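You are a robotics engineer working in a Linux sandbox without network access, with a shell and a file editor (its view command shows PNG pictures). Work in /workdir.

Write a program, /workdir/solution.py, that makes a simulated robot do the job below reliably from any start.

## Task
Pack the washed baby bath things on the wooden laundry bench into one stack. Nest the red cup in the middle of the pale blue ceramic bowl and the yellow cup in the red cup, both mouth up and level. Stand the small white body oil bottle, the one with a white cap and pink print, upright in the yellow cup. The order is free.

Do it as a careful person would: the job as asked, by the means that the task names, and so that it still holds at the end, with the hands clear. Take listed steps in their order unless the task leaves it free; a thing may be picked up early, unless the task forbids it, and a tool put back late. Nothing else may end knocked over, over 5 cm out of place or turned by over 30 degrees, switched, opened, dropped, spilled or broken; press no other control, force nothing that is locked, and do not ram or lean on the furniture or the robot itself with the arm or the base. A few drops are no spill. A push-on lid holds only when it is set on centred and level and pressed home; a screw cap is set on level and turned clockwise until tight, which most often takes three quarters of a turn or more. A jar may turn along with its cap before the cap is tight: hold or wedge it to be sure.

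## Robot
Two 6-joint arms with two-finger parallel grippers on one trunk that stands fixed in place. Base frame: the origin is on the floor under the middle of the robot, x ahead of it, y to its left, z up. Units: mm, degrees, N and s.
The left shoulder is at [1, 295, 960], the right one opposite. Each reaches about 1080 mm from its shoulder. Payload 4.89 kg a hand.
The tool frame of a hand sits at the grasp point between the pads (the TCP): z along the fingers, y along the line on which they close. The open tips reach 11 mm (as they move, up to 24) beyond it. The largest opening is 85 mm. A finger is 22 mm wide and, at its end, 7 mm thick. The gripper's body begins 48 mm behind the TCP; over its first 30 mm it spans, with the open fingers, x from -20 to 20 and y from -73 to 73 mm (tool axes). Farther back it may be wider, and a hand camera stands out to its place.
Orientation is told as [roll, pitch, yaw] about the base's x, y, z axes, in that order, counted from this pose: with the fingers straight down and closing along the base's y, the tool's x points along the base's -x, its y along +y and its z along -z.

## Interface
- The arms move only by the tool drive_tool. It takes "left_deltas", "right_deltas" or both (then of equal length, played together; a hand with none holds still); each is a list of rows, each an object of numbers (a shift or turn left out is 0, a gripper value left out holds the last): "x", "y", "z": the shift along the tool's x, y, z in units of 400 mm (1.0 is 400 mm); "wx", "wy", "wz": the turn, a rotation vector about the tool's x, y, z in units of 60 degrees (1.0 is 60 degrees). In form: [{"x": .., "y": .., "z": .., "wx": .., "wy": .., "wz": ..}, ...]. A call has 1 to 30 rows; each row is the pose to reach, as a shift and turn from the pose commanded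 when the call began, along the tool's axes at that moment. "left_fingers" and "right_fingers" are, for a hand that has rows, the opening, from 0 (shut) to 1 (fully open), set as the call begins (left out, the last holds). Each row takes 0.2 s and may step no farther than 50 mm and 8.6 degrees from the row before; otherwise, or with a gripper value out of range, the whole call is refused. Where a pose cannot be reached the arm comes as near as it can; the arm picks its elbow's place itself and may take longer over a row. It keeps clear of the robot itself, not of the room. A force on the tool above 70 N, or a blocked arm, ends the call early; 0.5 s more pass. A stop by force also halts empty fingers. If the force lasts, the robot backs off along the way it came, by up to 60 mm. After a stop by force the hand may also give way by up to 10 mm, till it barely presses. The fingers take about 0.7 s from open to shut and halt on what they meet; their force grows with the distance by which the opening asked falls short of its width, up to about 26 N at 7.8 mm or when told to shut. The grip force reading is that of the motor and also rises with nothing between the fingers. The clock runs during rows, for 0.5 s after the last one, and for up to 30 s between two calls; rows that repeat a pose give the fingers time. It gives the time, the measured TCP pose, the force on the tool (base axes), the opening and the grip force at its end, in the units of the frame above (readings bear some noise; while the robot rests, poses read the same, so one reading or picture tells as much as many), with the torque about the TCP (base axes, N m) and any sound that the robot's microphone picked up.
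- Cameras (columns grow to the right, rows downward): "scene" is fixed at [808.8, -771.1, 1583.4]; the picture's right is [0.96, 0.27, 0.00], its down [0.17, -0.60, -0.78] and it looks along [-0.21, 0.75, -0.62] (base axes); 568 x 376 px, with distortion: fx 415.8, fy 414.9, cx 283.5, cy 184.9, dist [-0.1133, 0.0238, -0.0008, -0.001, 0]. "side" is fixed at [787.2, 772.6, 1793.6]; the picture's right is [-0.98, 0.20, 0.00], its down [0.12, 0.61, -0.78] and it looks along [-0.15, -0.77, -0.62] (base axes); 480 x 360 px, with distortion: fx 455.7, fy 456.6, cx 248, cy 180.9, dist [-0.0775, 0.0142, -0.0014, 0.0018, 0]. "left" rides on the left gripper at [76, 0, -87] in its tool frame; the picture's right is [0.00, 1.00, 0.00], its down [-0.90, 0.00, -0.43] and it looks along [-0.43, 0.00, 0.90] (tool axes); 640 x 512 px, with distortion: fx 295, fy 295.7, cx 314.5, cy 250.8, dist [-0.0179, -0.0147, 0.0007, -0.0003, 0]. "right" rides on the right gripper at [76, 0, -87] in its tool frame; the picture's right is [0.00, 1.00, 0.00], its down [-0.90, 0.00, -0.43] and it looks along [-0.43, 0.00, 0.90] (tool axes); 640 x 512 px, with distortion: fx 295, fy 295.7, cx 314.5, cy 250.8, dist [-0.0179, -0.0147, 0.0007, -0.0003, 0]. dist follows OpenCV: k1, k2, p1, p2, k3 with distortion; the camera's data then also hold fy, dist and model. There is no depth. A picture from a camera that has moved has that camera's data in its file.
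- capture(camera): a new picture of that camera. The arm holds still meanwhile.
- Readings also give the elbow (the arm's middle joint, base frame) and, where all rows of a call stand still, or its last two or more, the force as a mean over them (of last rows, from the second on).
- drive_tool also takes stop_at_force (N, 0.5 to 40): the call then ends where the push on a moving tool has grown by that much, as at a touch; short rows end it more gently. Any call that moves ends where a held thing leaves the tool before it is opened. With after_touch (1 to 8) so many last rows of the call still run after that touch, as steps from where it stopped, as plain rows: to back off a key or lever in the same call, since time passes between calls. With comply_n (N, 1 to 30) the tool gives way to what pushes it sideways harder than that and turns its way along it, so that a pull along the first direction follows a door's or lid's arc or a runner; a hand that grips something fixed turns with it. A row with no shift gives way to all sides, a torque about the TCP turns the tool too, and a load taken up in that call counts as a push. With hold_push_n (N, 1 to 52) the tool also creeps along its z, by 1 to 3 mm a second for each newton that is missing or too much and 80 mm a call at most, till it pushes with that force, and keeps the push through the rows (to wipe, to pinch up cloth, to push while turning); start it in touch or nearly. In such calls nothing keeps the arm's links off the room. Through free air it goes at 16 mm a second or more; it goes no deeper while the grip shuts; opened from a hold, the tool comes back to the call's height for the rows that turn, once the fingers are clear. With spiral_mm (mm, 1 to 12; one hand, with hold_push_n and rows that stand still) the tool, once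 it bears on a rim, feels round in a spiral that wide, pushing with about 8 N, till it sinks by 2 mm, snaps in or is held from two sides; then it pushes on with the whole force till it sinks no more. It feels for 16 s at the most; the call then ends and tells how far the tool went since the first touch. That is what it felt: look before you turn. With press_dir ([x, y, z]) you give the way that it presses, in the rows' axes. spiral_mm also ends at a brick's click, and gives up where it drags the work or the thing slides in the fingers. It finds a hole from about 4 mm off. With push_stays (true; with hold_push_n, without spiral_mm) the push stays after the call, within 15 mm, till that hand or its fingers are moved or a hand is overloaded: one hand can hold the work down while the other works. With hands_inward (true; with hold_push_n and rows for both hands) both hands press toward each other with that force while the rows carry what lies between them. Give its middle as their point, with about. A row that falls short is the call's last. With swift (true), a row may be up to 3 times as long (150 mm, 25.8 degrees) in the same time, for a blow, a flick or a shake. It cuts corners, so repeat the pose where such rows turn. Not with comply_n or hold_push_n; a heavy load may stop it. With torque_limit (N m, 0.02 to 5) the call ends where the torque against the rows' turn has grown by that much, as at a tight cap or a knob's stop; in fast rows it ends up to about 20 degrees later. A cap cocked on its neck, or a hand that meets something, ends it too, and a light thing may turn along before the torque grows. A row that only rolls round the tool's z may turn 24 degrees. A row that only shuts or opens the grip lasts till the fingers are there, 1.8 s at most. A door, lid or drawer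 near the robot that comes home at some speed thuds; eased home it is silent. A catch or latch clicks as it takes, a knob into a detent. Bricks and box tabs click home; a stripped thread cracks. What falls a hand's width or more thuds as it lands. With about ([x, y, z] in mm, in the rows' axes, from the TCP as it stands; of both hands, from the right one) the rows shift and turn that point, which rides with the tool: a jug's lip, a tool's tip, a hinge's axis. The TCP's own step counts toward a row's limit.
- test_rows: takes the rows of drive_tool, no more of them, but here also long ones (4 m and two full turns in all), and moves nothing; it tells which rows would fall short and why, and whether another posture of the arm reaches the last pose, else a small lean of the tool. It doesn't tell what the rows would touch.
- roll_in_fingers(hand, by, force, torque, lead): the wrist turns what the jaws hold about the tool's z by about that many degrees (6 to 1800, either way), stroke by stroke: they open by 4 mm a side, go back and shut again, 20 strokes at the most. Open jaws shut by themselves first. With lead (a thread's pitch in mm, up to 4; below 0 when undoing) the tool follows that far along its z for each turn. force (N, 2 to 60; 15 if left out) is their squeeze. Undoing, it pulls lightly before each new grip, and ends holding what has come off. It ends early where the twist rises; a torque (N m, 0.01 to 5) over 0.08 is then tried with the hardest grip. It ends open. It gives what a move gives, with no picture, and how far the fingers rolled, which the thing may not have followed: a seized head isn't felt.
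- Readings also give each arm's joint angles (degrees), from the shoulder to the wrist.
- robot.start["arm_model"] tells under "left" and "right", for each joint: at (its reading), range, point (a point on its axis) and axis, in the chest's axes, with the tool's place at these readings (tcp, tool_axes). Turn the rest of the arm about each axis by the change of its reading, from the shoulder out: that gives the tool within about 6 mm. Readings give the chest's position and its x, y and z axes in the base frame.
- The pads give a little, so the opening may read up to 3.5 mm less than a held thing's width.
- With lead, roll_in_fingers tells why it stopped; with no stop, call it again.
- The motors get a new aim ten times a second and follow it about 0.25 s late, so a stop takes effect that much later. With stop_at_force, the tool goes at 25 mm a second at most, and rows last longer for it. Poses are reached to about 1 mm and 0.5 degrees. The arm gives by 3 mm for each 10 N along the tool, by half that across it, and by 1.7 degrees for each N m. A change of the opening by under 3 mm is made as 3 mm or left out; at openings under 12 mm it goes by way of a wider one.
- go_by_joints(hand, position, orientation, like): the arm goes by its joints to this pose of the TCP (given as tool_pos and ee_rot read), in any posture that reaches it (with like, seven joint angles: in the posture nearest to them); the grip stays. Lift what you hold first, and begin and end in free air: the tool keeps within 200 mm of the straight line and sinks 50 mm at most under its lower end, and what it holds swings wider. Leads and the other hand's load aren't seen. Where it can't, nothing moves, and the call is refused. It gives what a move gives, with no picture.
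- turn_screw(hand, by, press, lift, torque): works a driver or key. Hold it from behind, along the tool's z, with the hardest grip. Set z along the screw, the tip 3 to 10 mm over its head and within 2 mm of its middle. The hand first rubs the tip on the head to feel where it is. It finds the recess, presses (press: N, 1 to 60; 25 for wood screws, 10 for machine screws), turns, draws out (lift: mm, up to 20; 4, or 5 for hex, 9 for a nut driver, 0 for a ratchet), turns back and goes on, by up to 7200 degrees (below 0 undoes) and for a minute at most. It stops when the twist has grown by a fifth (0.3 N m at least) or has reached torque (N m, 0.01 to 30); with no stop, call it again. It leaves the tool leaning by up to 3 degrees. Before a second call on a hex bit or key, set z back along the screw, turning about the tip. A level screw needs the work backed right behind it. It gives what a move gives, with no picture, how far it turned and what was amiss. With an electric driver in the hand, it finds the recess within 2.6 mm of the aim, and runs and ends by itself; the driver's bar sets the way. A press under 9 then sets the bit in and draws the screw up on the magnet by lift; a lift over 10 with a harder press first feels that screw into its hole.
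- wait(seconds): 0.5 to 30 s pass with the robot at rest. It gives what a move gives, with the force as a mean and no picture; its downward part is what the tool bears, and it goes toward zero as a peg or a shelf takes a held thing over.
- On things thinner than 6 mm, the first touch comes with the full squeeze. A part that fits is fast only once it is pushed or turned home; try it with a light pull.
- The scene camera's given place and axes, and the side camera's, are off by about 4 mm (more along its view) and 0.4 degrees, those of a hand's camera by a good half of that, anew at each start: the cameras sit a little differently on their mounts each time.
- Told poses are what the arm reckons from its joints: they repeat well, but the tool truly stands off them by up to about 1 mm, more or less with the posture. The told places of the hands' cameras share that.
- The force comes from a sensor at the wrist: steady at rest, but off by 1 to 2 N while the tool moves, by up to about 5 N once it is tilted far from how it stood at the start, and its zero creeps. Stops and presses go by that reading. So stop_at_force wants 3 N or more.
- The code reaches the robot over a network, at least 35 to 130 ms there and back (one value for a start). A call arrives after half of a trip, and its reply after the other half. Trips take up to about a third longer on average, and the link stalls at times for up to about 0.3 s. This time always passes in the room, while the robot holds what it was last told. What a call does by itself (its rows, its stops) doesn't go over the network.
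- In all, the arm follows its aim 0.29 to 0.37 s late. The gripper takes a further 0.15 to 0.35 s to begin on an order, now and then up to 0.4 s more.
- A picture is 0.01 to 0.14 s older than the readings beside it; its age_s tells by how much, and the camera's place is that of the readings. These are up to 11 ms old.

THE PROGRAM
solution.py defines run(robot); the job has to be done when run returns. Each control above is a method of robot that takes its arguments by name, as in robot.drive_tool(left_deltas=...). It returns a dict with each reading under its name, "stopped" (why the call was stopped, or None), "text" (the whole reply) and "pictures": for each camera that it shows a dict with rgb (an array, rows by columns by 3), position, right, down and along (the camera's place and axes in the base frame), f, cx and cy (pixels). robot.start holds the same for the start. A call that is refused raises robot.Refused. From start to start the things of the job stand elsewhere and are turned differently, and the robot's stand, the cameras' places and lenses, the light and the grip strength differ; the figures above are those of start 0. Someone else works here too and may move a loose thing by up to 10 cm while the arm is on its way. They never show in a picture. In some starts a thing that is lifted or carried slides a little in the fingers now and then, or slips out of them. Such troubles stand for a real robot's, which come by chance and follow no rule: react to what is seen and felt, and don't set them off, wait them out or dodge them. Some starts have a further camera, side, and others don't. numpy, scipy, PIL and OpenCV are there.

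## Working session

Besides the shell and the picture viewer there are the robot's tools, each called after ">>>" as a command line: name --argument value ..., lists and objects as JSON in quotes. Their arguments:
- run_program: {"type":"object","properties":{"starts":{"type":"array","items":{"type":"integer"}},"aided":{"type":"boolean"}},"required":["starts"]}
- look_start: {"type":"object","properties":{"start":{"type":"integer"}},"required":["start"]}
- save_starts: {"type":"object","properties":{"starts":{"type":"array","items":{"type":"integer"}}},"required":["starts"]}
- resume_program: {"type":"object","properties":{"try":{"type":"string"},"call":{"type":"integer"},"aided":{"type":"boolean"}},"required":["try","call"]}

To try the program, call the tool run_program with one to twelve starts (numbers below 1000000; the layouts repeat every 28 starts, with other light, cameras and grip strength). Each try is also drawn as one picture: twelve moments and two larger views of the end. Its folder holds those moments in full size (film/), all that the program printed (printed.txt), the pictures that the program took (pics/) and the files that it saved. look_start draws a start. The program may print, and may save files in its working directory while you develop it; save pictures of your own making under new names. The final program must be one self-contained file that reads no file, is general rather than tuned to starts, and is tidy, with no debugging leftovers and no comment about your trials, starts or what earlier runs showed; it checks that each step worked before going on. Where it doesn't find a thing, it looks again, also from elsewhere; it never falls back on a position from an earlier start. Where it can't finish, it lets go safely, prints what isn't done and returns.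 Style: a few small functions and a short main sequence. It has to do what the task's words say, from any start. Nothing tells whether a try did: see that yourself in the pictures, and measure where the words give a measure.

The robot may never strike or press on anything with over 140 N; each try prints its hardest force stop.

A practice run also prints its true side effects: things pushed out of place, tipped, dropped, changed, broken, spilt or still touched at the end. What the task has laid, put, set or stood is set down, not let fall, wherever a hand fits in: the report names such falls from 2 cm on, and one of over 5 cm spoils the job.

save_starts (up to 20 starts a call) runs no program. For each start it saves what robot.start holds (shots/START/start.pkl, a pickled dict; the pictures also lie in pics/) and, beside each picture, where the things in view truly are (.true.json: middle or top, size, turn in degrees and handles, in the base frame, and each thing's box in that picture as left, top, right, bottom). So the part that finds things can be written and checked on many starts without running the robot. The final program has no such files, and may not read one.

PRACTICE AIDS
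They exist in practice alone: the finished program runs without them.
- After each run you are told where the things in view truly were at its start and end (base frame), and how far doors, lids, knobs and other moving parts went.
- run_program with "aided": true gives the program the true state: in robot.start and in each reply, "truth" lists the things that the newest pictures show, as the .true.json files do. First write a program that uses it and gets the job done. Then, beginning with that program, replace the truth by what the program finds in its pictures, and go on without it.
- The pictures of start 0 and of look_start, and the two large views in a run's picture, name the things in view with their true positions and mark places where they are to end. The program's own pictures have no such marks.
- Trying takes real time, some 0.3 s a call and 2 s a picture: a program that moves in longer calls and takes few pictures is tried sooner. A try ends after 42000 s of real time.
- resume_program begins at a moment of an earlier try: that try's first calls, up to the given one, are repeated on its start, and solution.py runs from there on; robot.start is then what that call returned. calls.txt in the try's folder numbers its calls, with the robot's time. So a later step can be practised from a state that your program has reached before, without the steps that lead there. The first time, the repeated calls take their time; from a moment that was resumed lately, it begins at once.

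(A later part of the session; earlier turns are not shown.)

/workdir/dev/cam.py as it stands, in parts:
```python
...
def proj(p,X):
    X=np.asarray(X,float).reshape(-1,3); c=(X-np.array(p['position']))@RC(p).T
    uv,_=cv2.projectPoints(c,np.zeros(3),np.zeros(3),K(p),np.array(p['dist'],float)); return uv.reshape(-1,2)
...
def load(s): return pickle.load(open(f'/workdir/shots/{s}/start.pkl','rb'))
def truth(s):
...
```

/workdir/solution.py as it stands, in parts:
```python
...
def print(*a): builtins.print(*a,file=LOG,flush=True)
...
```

```bash
cd /workdir; ls; ls dev runs; cat dev/cam.py; cat dev/lib0.py; cat dev/snaps.py
```

```text
dev
pics
runs
shots
solution.py
start0
dev:
cam.py
grip.py
lib0.py
m1.png
m2.png
mont.py
prof.py
snaps.py
stand.py
summ.py

runs:
003_start0
004_start1
004_start29
005_start11
005_start12
005_start16
005_start2
005_start21
005_start22
005_start4
005_start7
006_start29
006_start31
006_start33
006_start34
006_start37
006_start38
006_start43
006_start45
import numpy as np, cv2, pickle, json, glob
def K(p): return np.array([[p['f'],0,p['cx']],[0,p.get('fy',p['f']),p['cy']],[0,0,1.]])
def RC(p): return np.array([p['right'],p['down'],p['along']],float)
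def proj(p,X):
    X=np.asarray(X,float).reshape(-1,3); c=(X-np.array(p['position']))@RC(p).T
    uv,_=cv2.projectPoints(c,np.zeros(3),np.zeros(3),K(p),np.array(p['dist'],float)); return uv.reshape(-1,2)
def ray(p,uv):
    n=cv2.undistortPoints(np.asarray(uv,float).reshape(-1,1,2),K(p),np.array(p['dist'],float)).reshape(-1,2)
    d=np.c_[n,np.ones(len(n))]@RC(p); return d/np.linalg.norm(d,axis=1,keepdims=True)
def onz(p,uv,z):
    d=ray(p,uv); o=np.array(p['position']); return o+d*((z-o[2])/d[:,2:3])
def load(s): return pickle.load(open(f'/workdir/shots/{s}/start.pkl','rb'))
def truth(s):
    T={}
    for f in glob.glob(f'/workdir/shots/{s}/pics/*.true.json'):
        for t in json.load(open(f))['things']:
            n=t['name']
            if n=='stacking cup': n='red' if t['size'][0]>70 else 'yellow'
            n={'rinse bowl':'bowl','travel bottle':'bottle'}.get(n,n)
            T[n]=t
    return T
import numpy as np, cv2, pickle
from scipy.spatial.transform import Rotation as Rot
R0=np.diag([-1.,1,-1])
def ori(az,tilt,spin=0):
    return Rot.from_euler('z',az,degrees=True).as_matrix()@Rot.from_euler('y',-tilt,degrees=True).as_matrix()@Rot.from_euler('z',spin,degrees=True).as_matrix()@R0
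def ext(w): return 11+np.sqrt(56.8**2-(37.1-(85-w)/2)**2)-43
def stretch(h,p,R):
    s=1 if h=='left' else -1; B=np.array([60,420*s,960.]); W=p-242*R[:,2]-B
    phi=np.arctan2(W[1],W[0])+s*np.arcsin(134/np.hypot(*W[:2])); n=np.array([-np.sin(phi),np.cos(phi),0])
    a=np.cross(R[:,2],n); a/=np.linalg.norm(a); V=W-100*a+s*134*n
    return np.linalg.norm(V),np.degrees(phi)
def things(L):
    T={}
    for t in L.get('truth') or []:
        n=t['name']
        if n=='stacking cup': n='red' if t['size'][0]>70 else 'yellow'
        T[{'rinse bowl':'bowl','travel bottle':'bottle'}.get(n,n)]=t
    return T
class Bot:
    def __init__(s,robot): s.r=robot; s.last=robot.start; s.n=0; s.calls=0; s.T=things(robot.start); s.prev={}
    def call(s,name,**a):
        s.calls+=1
        if s.calls>300: raise RuntimeError('budget')
        L=getattr(s.r,name)(**a); s.T.update(things(L))
        if name!='capture': s.last=L
        for k in('red','yellow','bowl','bottle'):
            if k in s.T:
                v=s.T[k]['centre']+[s.T[k]['tilt']]
                if k in s.prev and np.abs(np.subtract(v,s.prev[k])).max()>1: print('         *',k,v,name)
                s.prev[k]=v
        return L
    def pose(s,h): return np.array(s.last[h+'_tool_pos'],float),Rot.from_euler('xyz',s.last[h+'_ee_rot'],degrees=True).as_matrix()@R0
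    def move(s,h,p,R=None,fingers=None,step=30,hold=1,tag='',**kw):
        for _ in range(2):
            p0,Ra=s.pose(h); R=Ra if R is None else R
            d=Ra.T@(np.array(p,float)-p0); w=Rot.from_matrix(Ra.T@R).as_rotvec(degrees=True)
            n=max(1,int(np.ceil(max(np.linalg.norm(d)/step,np.linalg.norm(w)/7))))
            f=[(i+1)/n for i in range(n)]+[1]*hold
            rows=[dict(zip(('x','y','z','wx','wy','wz'),map(float,np.r_[d*a/400,w*a/60]))) for a in f[:30]]
            a={h+'_deltas':rows}
            if fingers is not None: a[h+'_fingers']=fingers/85
            L=s.call('drive_tool',**a,**kw)
            print(tag,h,L[h+'_tool_pos'],'miss',round(float(np.linalg.norm(p-s.pose(h)[0])),1),'F',L[h+'_force'],'open',L[h+'_opening'],L[h+'_finger_force'],'t',L['t'],(L['stopped'] or '')[:150],[k+str(L[k]) for k in L if 'sound' in k or 'heard' in k])
            if n<=30 or L['stopped']: return L
        return L
    def grip(s,h,o,n=6):
        L=s.call('drive_tool',**{h+'_deltas':[{}]*n,h+'_fingers':o/85})
        print('grip',o,L[h+'_tool_pos'],'F',L[h+'_force'],'open',L[h+'_opening'],L[h+'_finger_force'],L['stopped']); return L
    def snap(s,c,tag=''):
        L=s.call('capture',camera=c); p=L['pictures'][c]
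        pickle.dump(dict(pic=p,state={k:v for k,v in s.last.items() if k!='pictures'},truth=dict(s.T)),open(f'snap{s.n:02d}_{c}_{tag}.pkl','wb')); s.n+=1
        return L
import sys,glob,pickle,cv2,numpy as np
d=sys.argv[1]; pat=sys.argv[2]; nc=int(sys.argv[3])
ims=[]
for f in sorted(glob.glob(d+'/**/'+pat,recursive=True)):
    im=pickle.load(open(f,'rb'))['pic']['rgb'][:,:,::-1].copy(); cv2.putText(im,f.split('/')[-1][4:-4],(5,20),0,0.7,(0,255,0),2); ims.append(im)
H=max(i.shape[0] for i in ims);W=max(i.shape[1] for i in ims)
ims=[np.pad(i,((0,H-i.shape[0]),(0,W-i.shape[1]),(0,0))) for i in ims]
while len(ims)%nc: ims.append(ims[0]*0)
cv2.imwrite('/workdir/dev/m1.png',np.vstack([np.hstack(ims[i:i+nc]) for i in range(0,len(ims),nc)]))
```

```bash
cd /workdir; sed -n '/^def run/,$p' solution.py | head -150; ls runs/006_start29; cat shots/0/pics/*scene.true.json | head -c 3000
```

```text
def run(robot):
    b=Bot(robot); T=b.T
    C=lambda k: np.array(T[k]['centre'])
    park=lambda h: b.move(h,np.array([430,480*(1 if h=='left' else -1),1200.]),ori(0,0),tag='park')
    for h,s in(('left',1),('right',-1)):
        for x,y in((650,130),(650,200),(720,200)):
            b.move(h,np.array([x,y*s,1215.]),ori(0,15),hold=2,tag='survey'); b.snap(h,'survey')
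        park(h)
    for c in('scene','side'): b.snap(c,'survey')
    def choose(k,z,up):
        opts=[(0,0,0)]+[(t,0,0) for t in range(10,61,5)]
        if k=='red': opts=[(0,1,0),(9,1,0)]+opts[4:]
        for tilt,radial,_ in opts:
            best=None
            for h in('left','right'):
                p=np.r_[C(k)[:2],z]; az=stretch(h,p,ori(0,tilt))[1]; R=ori(az,tilt,90*radial)
                m=max(stretch(h,p+[0,0,up],R)[0],stretch(h,np.r_[C('bowl')[:2],z+up+40],R)[0])
                if m<812 and (best is None or m<best[0]): best=(m,h,R,tilt,radial)
            if best: return best[1:]
    def job(k,w,top,dest,foot):
        cup=k!='bottle'
        c=choose(k,top+15,75)
        if c is None: print('no reach'); return False
        h,R,tilt,radial=c; print('==',k,h,tilt,radial)
        if radial and tilt: top-=3
        G=lambda: np.r_[C(k)[:2],top]-R[:,2]*(ext(w) if cup else 0 if tilt<20 else 8)
        b.move(h,np.r_[C('bowl')[0]-40,C('bowl')[1]*.5,1120],R,fingers=85 if cup else 60,tag='via')
        b.move(h,G()+[0,0,85]-R[:,2]*10,R,tag='pre'); b.snap(h,'pre'+k)
        for i in range(4):
            was=C(k); b.move(h,G()+[0,0,45]-R[:,2]*(0 if cup else 15),R,hold=3,tag='pre2')
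            if np.linalg.norm(was-C(k))<2: break
        b.snap(h,'near'+k)
        g=G(); b.move(h,g,R,stop_at_force=6,tag='down'); b.grip(h,w-9)
        off=g-np.r_[C(k)[:2],900]
        d=C(dest)[:2]-C(k)[:2]; u=np.clip((C('bottle')[:2]-C(k)[:2])@d/(d@d),0,1)
        high=1025 if cup and np.linalg.norm(C(k)[:2]+u*d-C('bottle')[:2])<110 else 980
        for i,p in enumerate([g+[0,0,high-900],np.r_[C(dest)[:2],high]+off]):
            L=b.move(h,p,R,tag='carry',step=20)
            if L['stopped'] or L[h+'_opening']<w-7:
                print(L['text']); b.call('wait',seconds=2); b.snap(h,'lost'+k); b.snap('scene','lost'+k); b.snap('side','lost'+k); print('LOST',T[k])
                b.move(h,b.pose(h)[0]+[-60,0,50],R,fingers=85); park(h); return None if T[k]['tilt']<10 else False
            print('      inhand',k,np.round(b.pose(h)[0]-C(k),0),T[k]['tilt'])
            if i==0: b.snap(h,'lift'+k)
        b.snap(h,'over'+k)
        off=b.pose(h)[0]-C(k)+[0,0,23 if cup else 52]
        b.move(h,np.r_[C(dest)[:2],foot+20]+off,R,stop_at_force=4,tag='lower')
        b.move(h,np.r_[C(dest)[:2],foot-3]+off,R,step=2,stop_at_force=4,tag='set')
        print('      inhand',k,np.round(b.pose(h)[0]-C(k),0),T[k]['tilt'])
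        b.grip(h,w+4 if cup else 55); b.move(h,b.pose(h)[0]+[0,0,70],R,tag='up'); b.snap(h,'up'+k); park(h)
        return True
    for a in[('red',73,935,'bowl',904),('yellow',63,935,'red',908),('bottle',32,974,'yellow',912)]:
        for i in range(2):
            ok=job(*a)
            if ok is not None: break
        if not ok: break
    for c in('scene','side'): b.snap(c,'end')
calls.txt
film
film.png
log.txt
pics
printed.txt
snap00_left_survey.pkl
snap01_left_survey.pkl
snap02_left_survey.pkl
snap03_right_survey.pkl
snap04_right_survey.pkl
snap05_right_survey.pkl
snap06_scene_survey.pkl
snap07_side_survey.pkl
snap08_right_prered.pkl
snap09_right_nearred.pkl
snap10_right_liftred.pkl
snap11_right_overred.pkl
snap12_right_upred.pkl
snap13_right_preyellow.pkl
snap14_right_nearyellow.pkl
snap15_right_liftyellow.pkl
snap16_right_overyellow.pkl
snap17_right_upyellow.pkl
snap18_left_prebottle.pkl
snap19_left_nearbottle.pkl
snap20_left_liftbottle.pkl
snap21_left_overbottle.pkl
snap22_left_upbottle.pkl
snap23_scene_end.pkl
snap24_side_end.pkl
solution.py
{"time_s": 0.0, "things": [{"name": "stacking cup", "centre": [873.0, 0.0, 923.0], "size": [74.0, 70.0, 45.0], "yaw": 177.0, "tilt": 0, "foot_top_z": [900.0, 945.0], "box": [380, 194, 411, 227]}, {"name": "rinse bowl", "centre": [636.0, 8.0, 930.0], "size": [120.0, 120.0, 61.0], "yaw": -23.0, "tilt": 0, "foot_top_z": [900.0, 961.0], "box": [274, 166, 323, 209]}, {"name": "stacking cup", "centre": [665.0, -334.0, 923.0], "size": [64.0, 61.0, 45.0], "yaw": 70.0, "tilt": 0, "foot_top_z": [900.0, 945.0], "box": [253, 286, 287, 326]}, {"name": "travel bottle", "centre": [645.0, -152.0, 952.0], "size": [32.0, 32.0, 105.0], "yaw": 17.0, "tilt": 0, "foot_top_z": [900.0, 1005.0], "box": [277, 216, 292, 250]}, {"name": "yellow cup", "top":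 [665.0, -334.0, 904.0], "size": [36.0, 36.0], "yaw": 70.0}, {"name": "travel bottle cap", "centre": [645.0, -152.0, 999.0], "size": [18.0, 18.0, 21.0], "yaw": 17.0, "tilt": 0, "foot_top_z": [989.0, 1010.0], "box": [281, 205, 290, 219]}, {"name": "rechargeable battery", "centre": [760.0, -360.0, 911.0], "size": [14.0, 13.0, 50.0], "yaw": -90.0, "tilt": 90, "foot_top_z": [904.0, 917.0], "box": [302, 327, 330, 340]}, {"name": "alkaline battery", "centre": [760.0, -305.0, 911.0], "size": [14.0, 13.0, 50.0], "yaw": -90.0, "tilt": 90, "foot_top_z": [904.0, 917.0], "box": [309, 303, 335, 316]}, {"name": "rechargeable battery", "centre": [760.0, -415.0, 911.0], "size": [14.0, 13.0, 50.0], "yaw": -90.0, "tilt": 90, "foot_top_z": [904.0, 917.0], "box": [295, 354, 324, 368]}, {"name": "battery tray", "centre": [760.0, -360.0, 906.0], "size": [170.0, 80.0, 12.0], "yaw": -90.0, "tilt": 0, "foot_top_z": [900.0, 912.0], "box": [283, 293, 345, 384]}, {"name": "leather shoe", "centre": [694.0, 272.0, 949.0], "size": [94.0, 276.0, 99.0], "yaw": 2.0, "tilt": 0, "foot_top_z": [900.0, 999.0], "box": [319, 116, 357, 173]}, {"name": "battery tester button", "centre": [786.0, -182.0, 921.0], "handles": [[786.0, -182.0, 924.0]], "moves": "slides", "axis": [0.0, 0.0, -1.0], "now": -0.0, "shut_open": [0.0, 3.0], "box": [343, 257, 350, 264]}, {"name": "battery tester", "centre": [802.0, -200.0, 915.0], "size": [100.0, 95.0, 31.0], "yaw": -90.0, "tilt": 0, "foot_top_z": [900.0, 931.0], "box": [326, 248, 378, 298]}]}
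```

```bash
cd /workdir; python dev/snaps.py runs/006_start33 'snap0[0-8]*' 3
```

```text
(no output)
```

View /workdir/dev/m1.png

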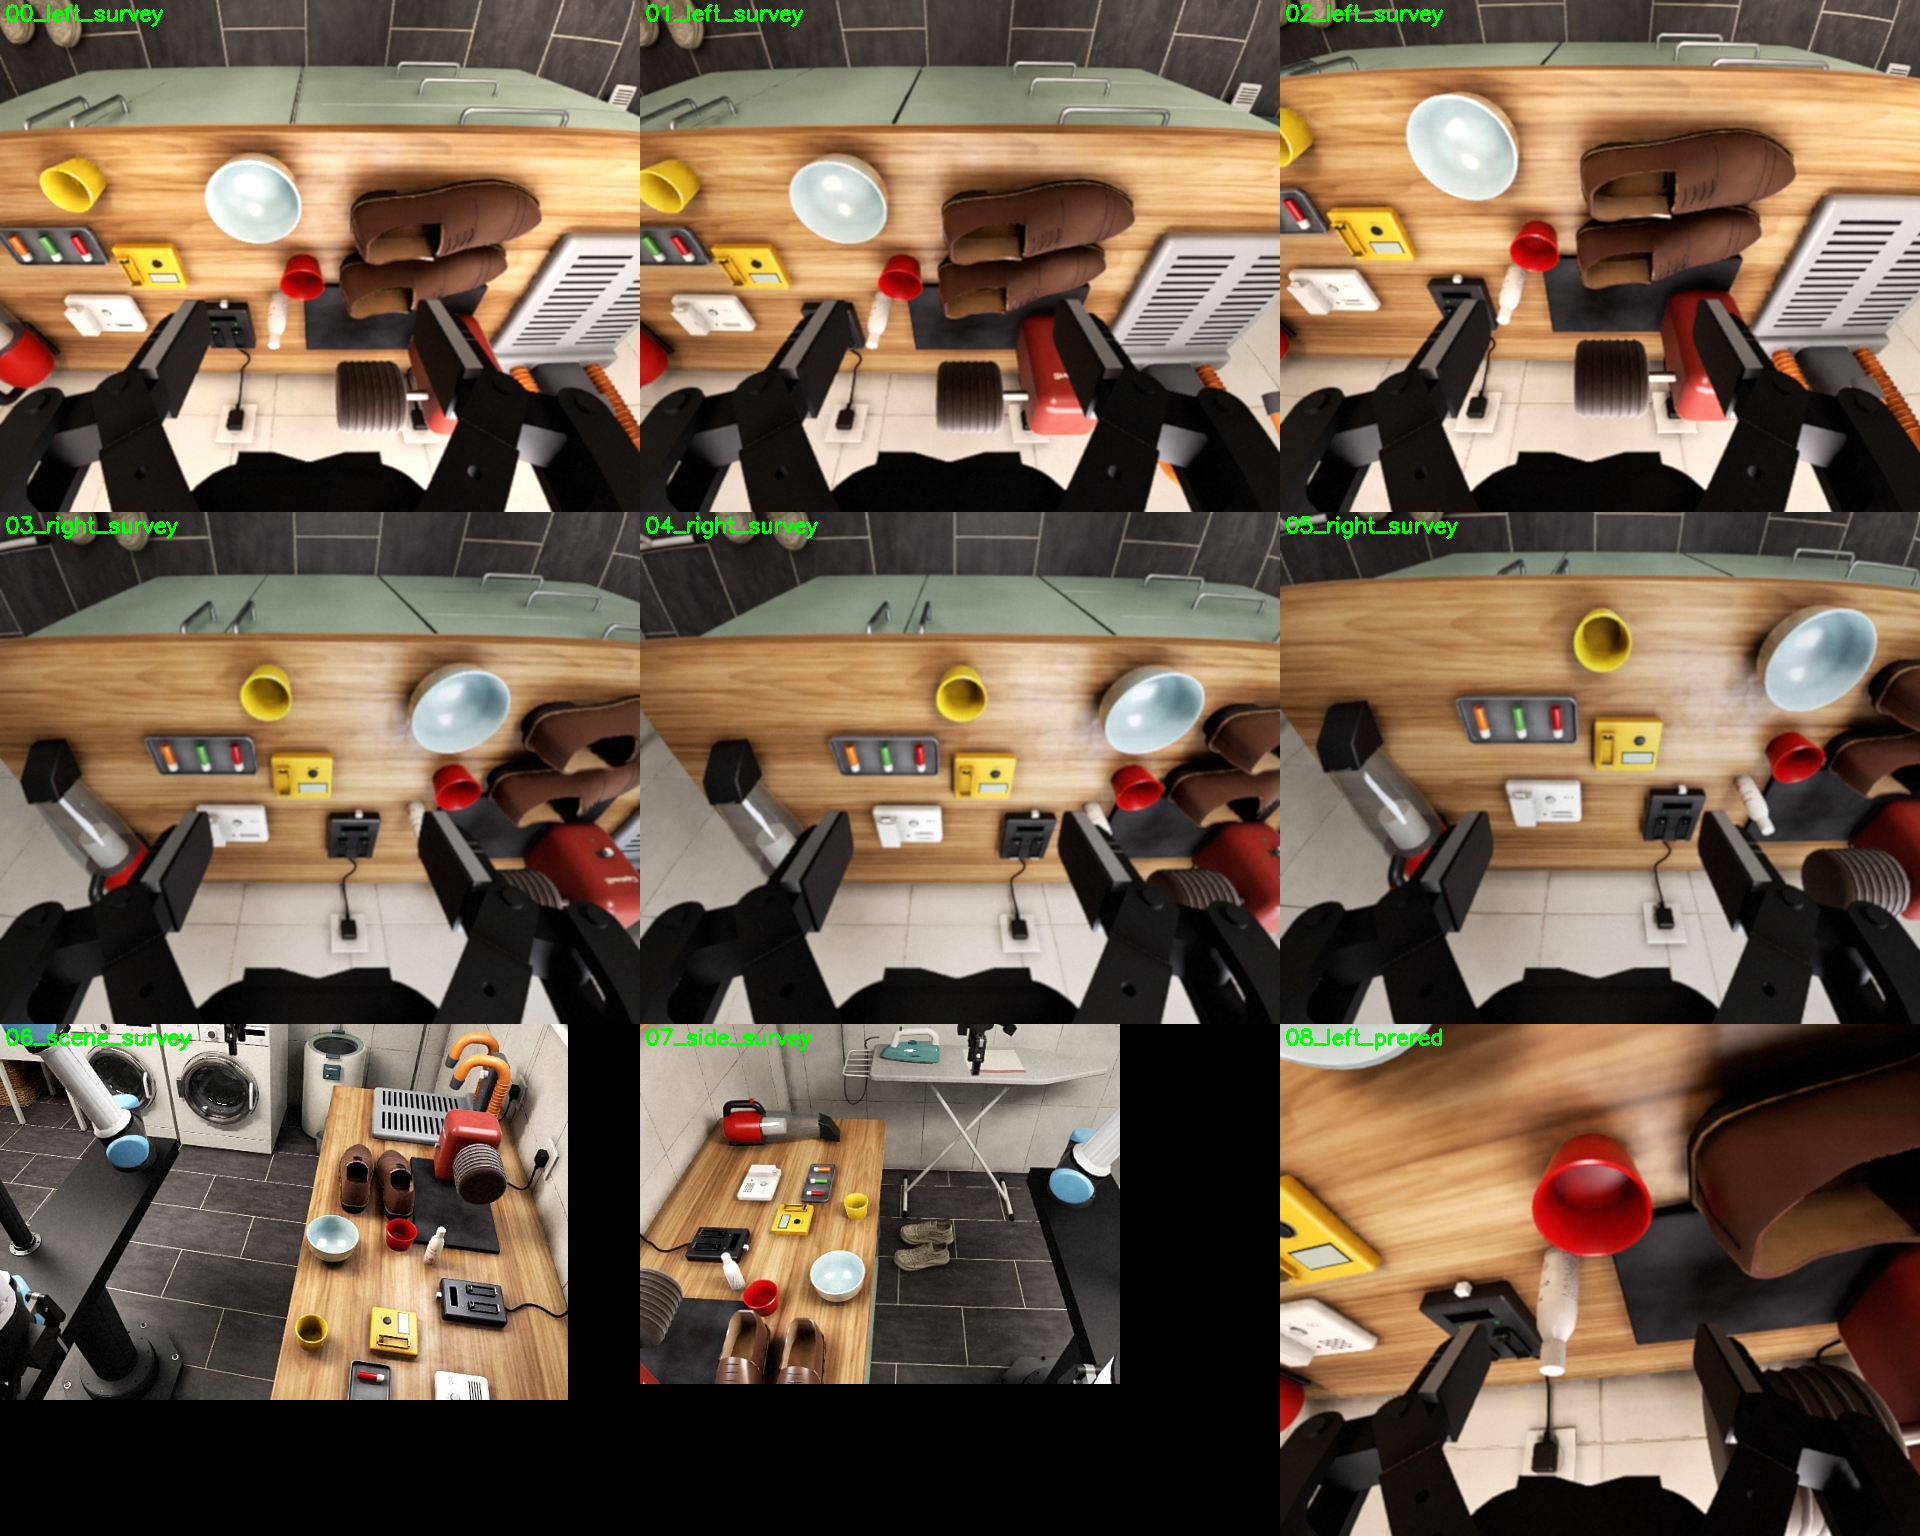

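```bash
cd /workdir; cat > dev/data.py <<'E'
import glob,pickle,numpy as np,sys
sys.path.insert(0,'/workdir/dev')
from cam import load,truth
HALF={'red':22.5,'yellow':22.5,'bowl':30.5,'bottle':52.5}
def foot(T,k): return np.array(T[k]['centre'],float)-[0,0,HALF[k]]
def snaps(pat='runs/00[56]*/snap*'):
    for f in sorted(glob.glob('/workdir/'+pat+'.pkl')):
        d=pickle.load(open(f,'rb')); d['name']=f[14:-4]; d['cam']=f.split('/')[-1].split('_')[1]; yield d
def starts(r=range(40)):
    for s in r:
        L=load(s); T=truth(s)
        for c,p in L['pictures'].items(): yield dict(pic=p,state=L,truth=T,name=f'{s}_{c}',cam=c)
E
cat > dev/col.py <<'E'
from data import *; from cam import *
import matplotlib; matplotlib.use('Agg'); import matplotlib.pyplot as plt
E
python -c "import matplotlib" ; cat > dev/col.py <<'E'
from data import *; from cam import *
rows={k:[] for k in HALF}
for d in list(starts())+list(snaps('runs/006*/snap0[2589]*')):
    p=d['pic']; 
    for k in HALF:
        if k not in d['truth']: continue
        f=foot(d['truth'],k); c=f+[0,0,HALF[k]*(2 if k=='bowl' else 1)]
        z=(c-p['position'])@p['along']
        if z<50: continue
        u=proj(p,c)[0]; h,w=p['rgb'].shape[:2]
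        if not(10<u[0]<w-10 and 10<u[1]<(h-10 if h<500 else 290)): continue
        s=75/z*p['f']; M=np.array([[s/32,0,u[0]-s],[0,s/32,u[1]-s]])
        rows[k].append(cv2.warpAffine(p['rgb'],M,(64,64),flags=cv2.WARP_INVERSE_MAP|cv2.INTER_LINEAR))
out=[]
for k,v in rows.items():
    v=v[::max(1,len(v)//100)][:120]; print(k,len(v))
    while len(v)%30: v.append(v[0]*0)
    out+= [np.hstack(v[i:i+30]) for i in range(0,len(v),30)]
cv2.imwrite('/workdir/dev/m1.png',np.vstack(out)[:,:,::-1])
E
cd dev; python col.py
```

```text
red 112
yellow 115
bowl 107
bottle 96Traceback (most recent call last):
  File "<string>", line 1, in <module>
    import matplotlib
ModuleNotFoundError: No module named 'matplotlib'
```

View /workdir/dev/m1.png

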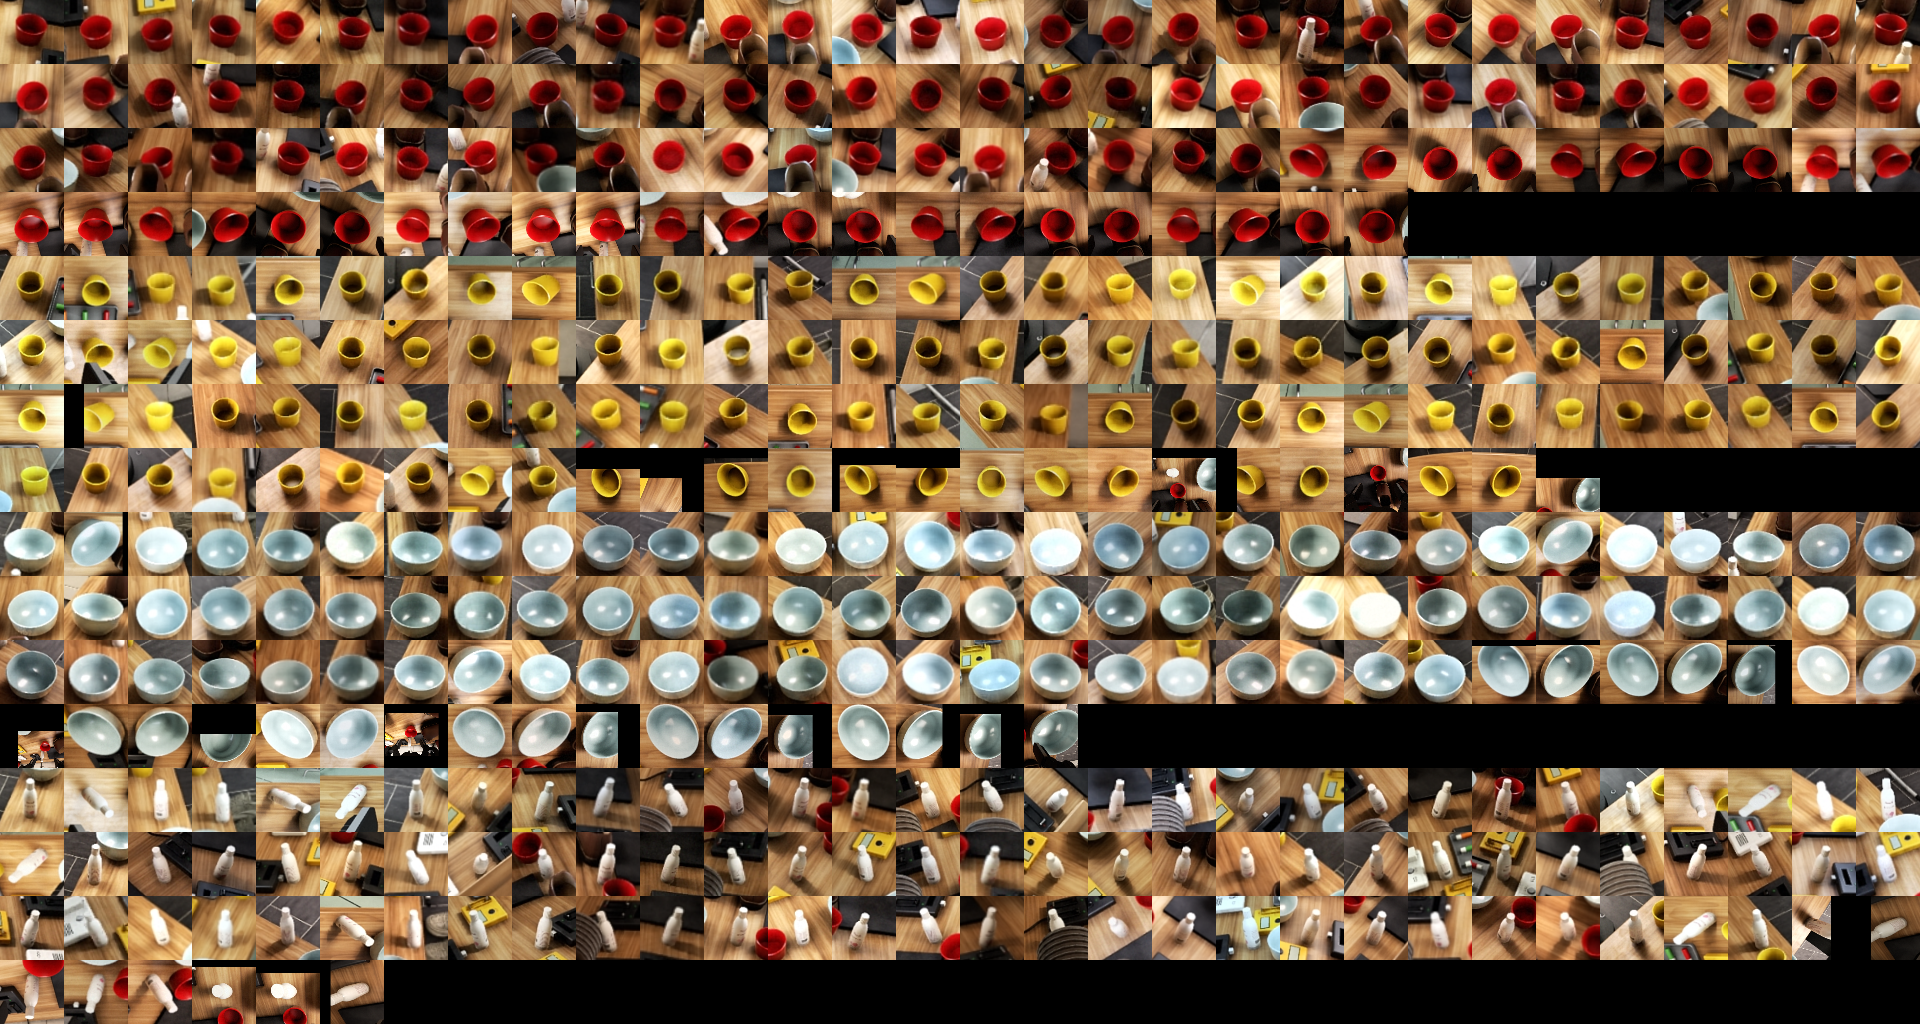

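```bash
cd /workdir; python dev/snaps.py runs/006_start34 'snap*t_[nlo]*' 3; grep -h inhand runs/00[56]*/log.txt | awk '{print $2,$3,$4,$5,$6,$7,$8}' | tr '\n' ';' | head -c 5000
```

```text
red [-0. 0. 28.] 0  ;red [ 0. 1. 28.] 1 ;red [ 0. -0. 28.] 0 ;yellow [ 1. -0. 31.] 0 ;yellow [ 0. 1. 31.] 0 ;yellow [ 0. 1. 31.] 0 ;bottle [ 0. -1. 22.] 0 ;bottle [ 0. -0. 22.] 0 ;bottle [-0. -1. 22.] 0  ;red [ 1. -0. 29.] 1 ;red [ 0. 0. 29.] 0 ;red [ 0. -0. 28.] 0 ;yellow [-0. 0. 31.] 0  ;yellow [ 0. -0. 31.] 0 ;yellow [ 1. -0. 32.] 0 ;bottle [-6. 1. 27.] 0  ;bottle [-6. 1. 27.] 0  ;bottle [-6. 1. 28.] 0  ;red [ 0. -1. 25.] 1 ;red [-1. -0. 26.] 1  ;red [ 0. -0. 25.] 0 ;yellow [ 0. -0. 32.] 1 ;yellow [-0. 0. 32.] 0  ;yellow [ 0. 0. 31.] 0 ;bottle [-5. -2. 28.] 1  ;bottle [-5. -2. 26.] 1  ;bottle [-6. -3. 27.] 0  ;red [-1. -1. 24.] 1  ;red [-0. -0. 24.] 1  ;red [-1. -0. 25.] 1  ;yellow [-1. 0. 32.] 0  ;yellow [-0. 1. 32.] 0  ;yellow [-0. 1. 32.] 0  ;bottle [-2. 1. 29.] 1  ;bottle [-3. 1. 29.] 1  ;bottle [-3. 2. 29.] 1  ;red [-0. 0. 28.] 0  ;red [-0. 0. 28.] 0  ;red [ 0. 0. 28.] 0 ;yellow [-0. -0. 31.] 0  ;yellow [-0. -0. 31.] 0  ;yellow [-0. 0. 31.] 0  ;bottle [-5. -1. 28.] 0  ;bottle [-5. -0. 28.] 1  ;bottle [-5. -1. 28.] 0  ;
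```

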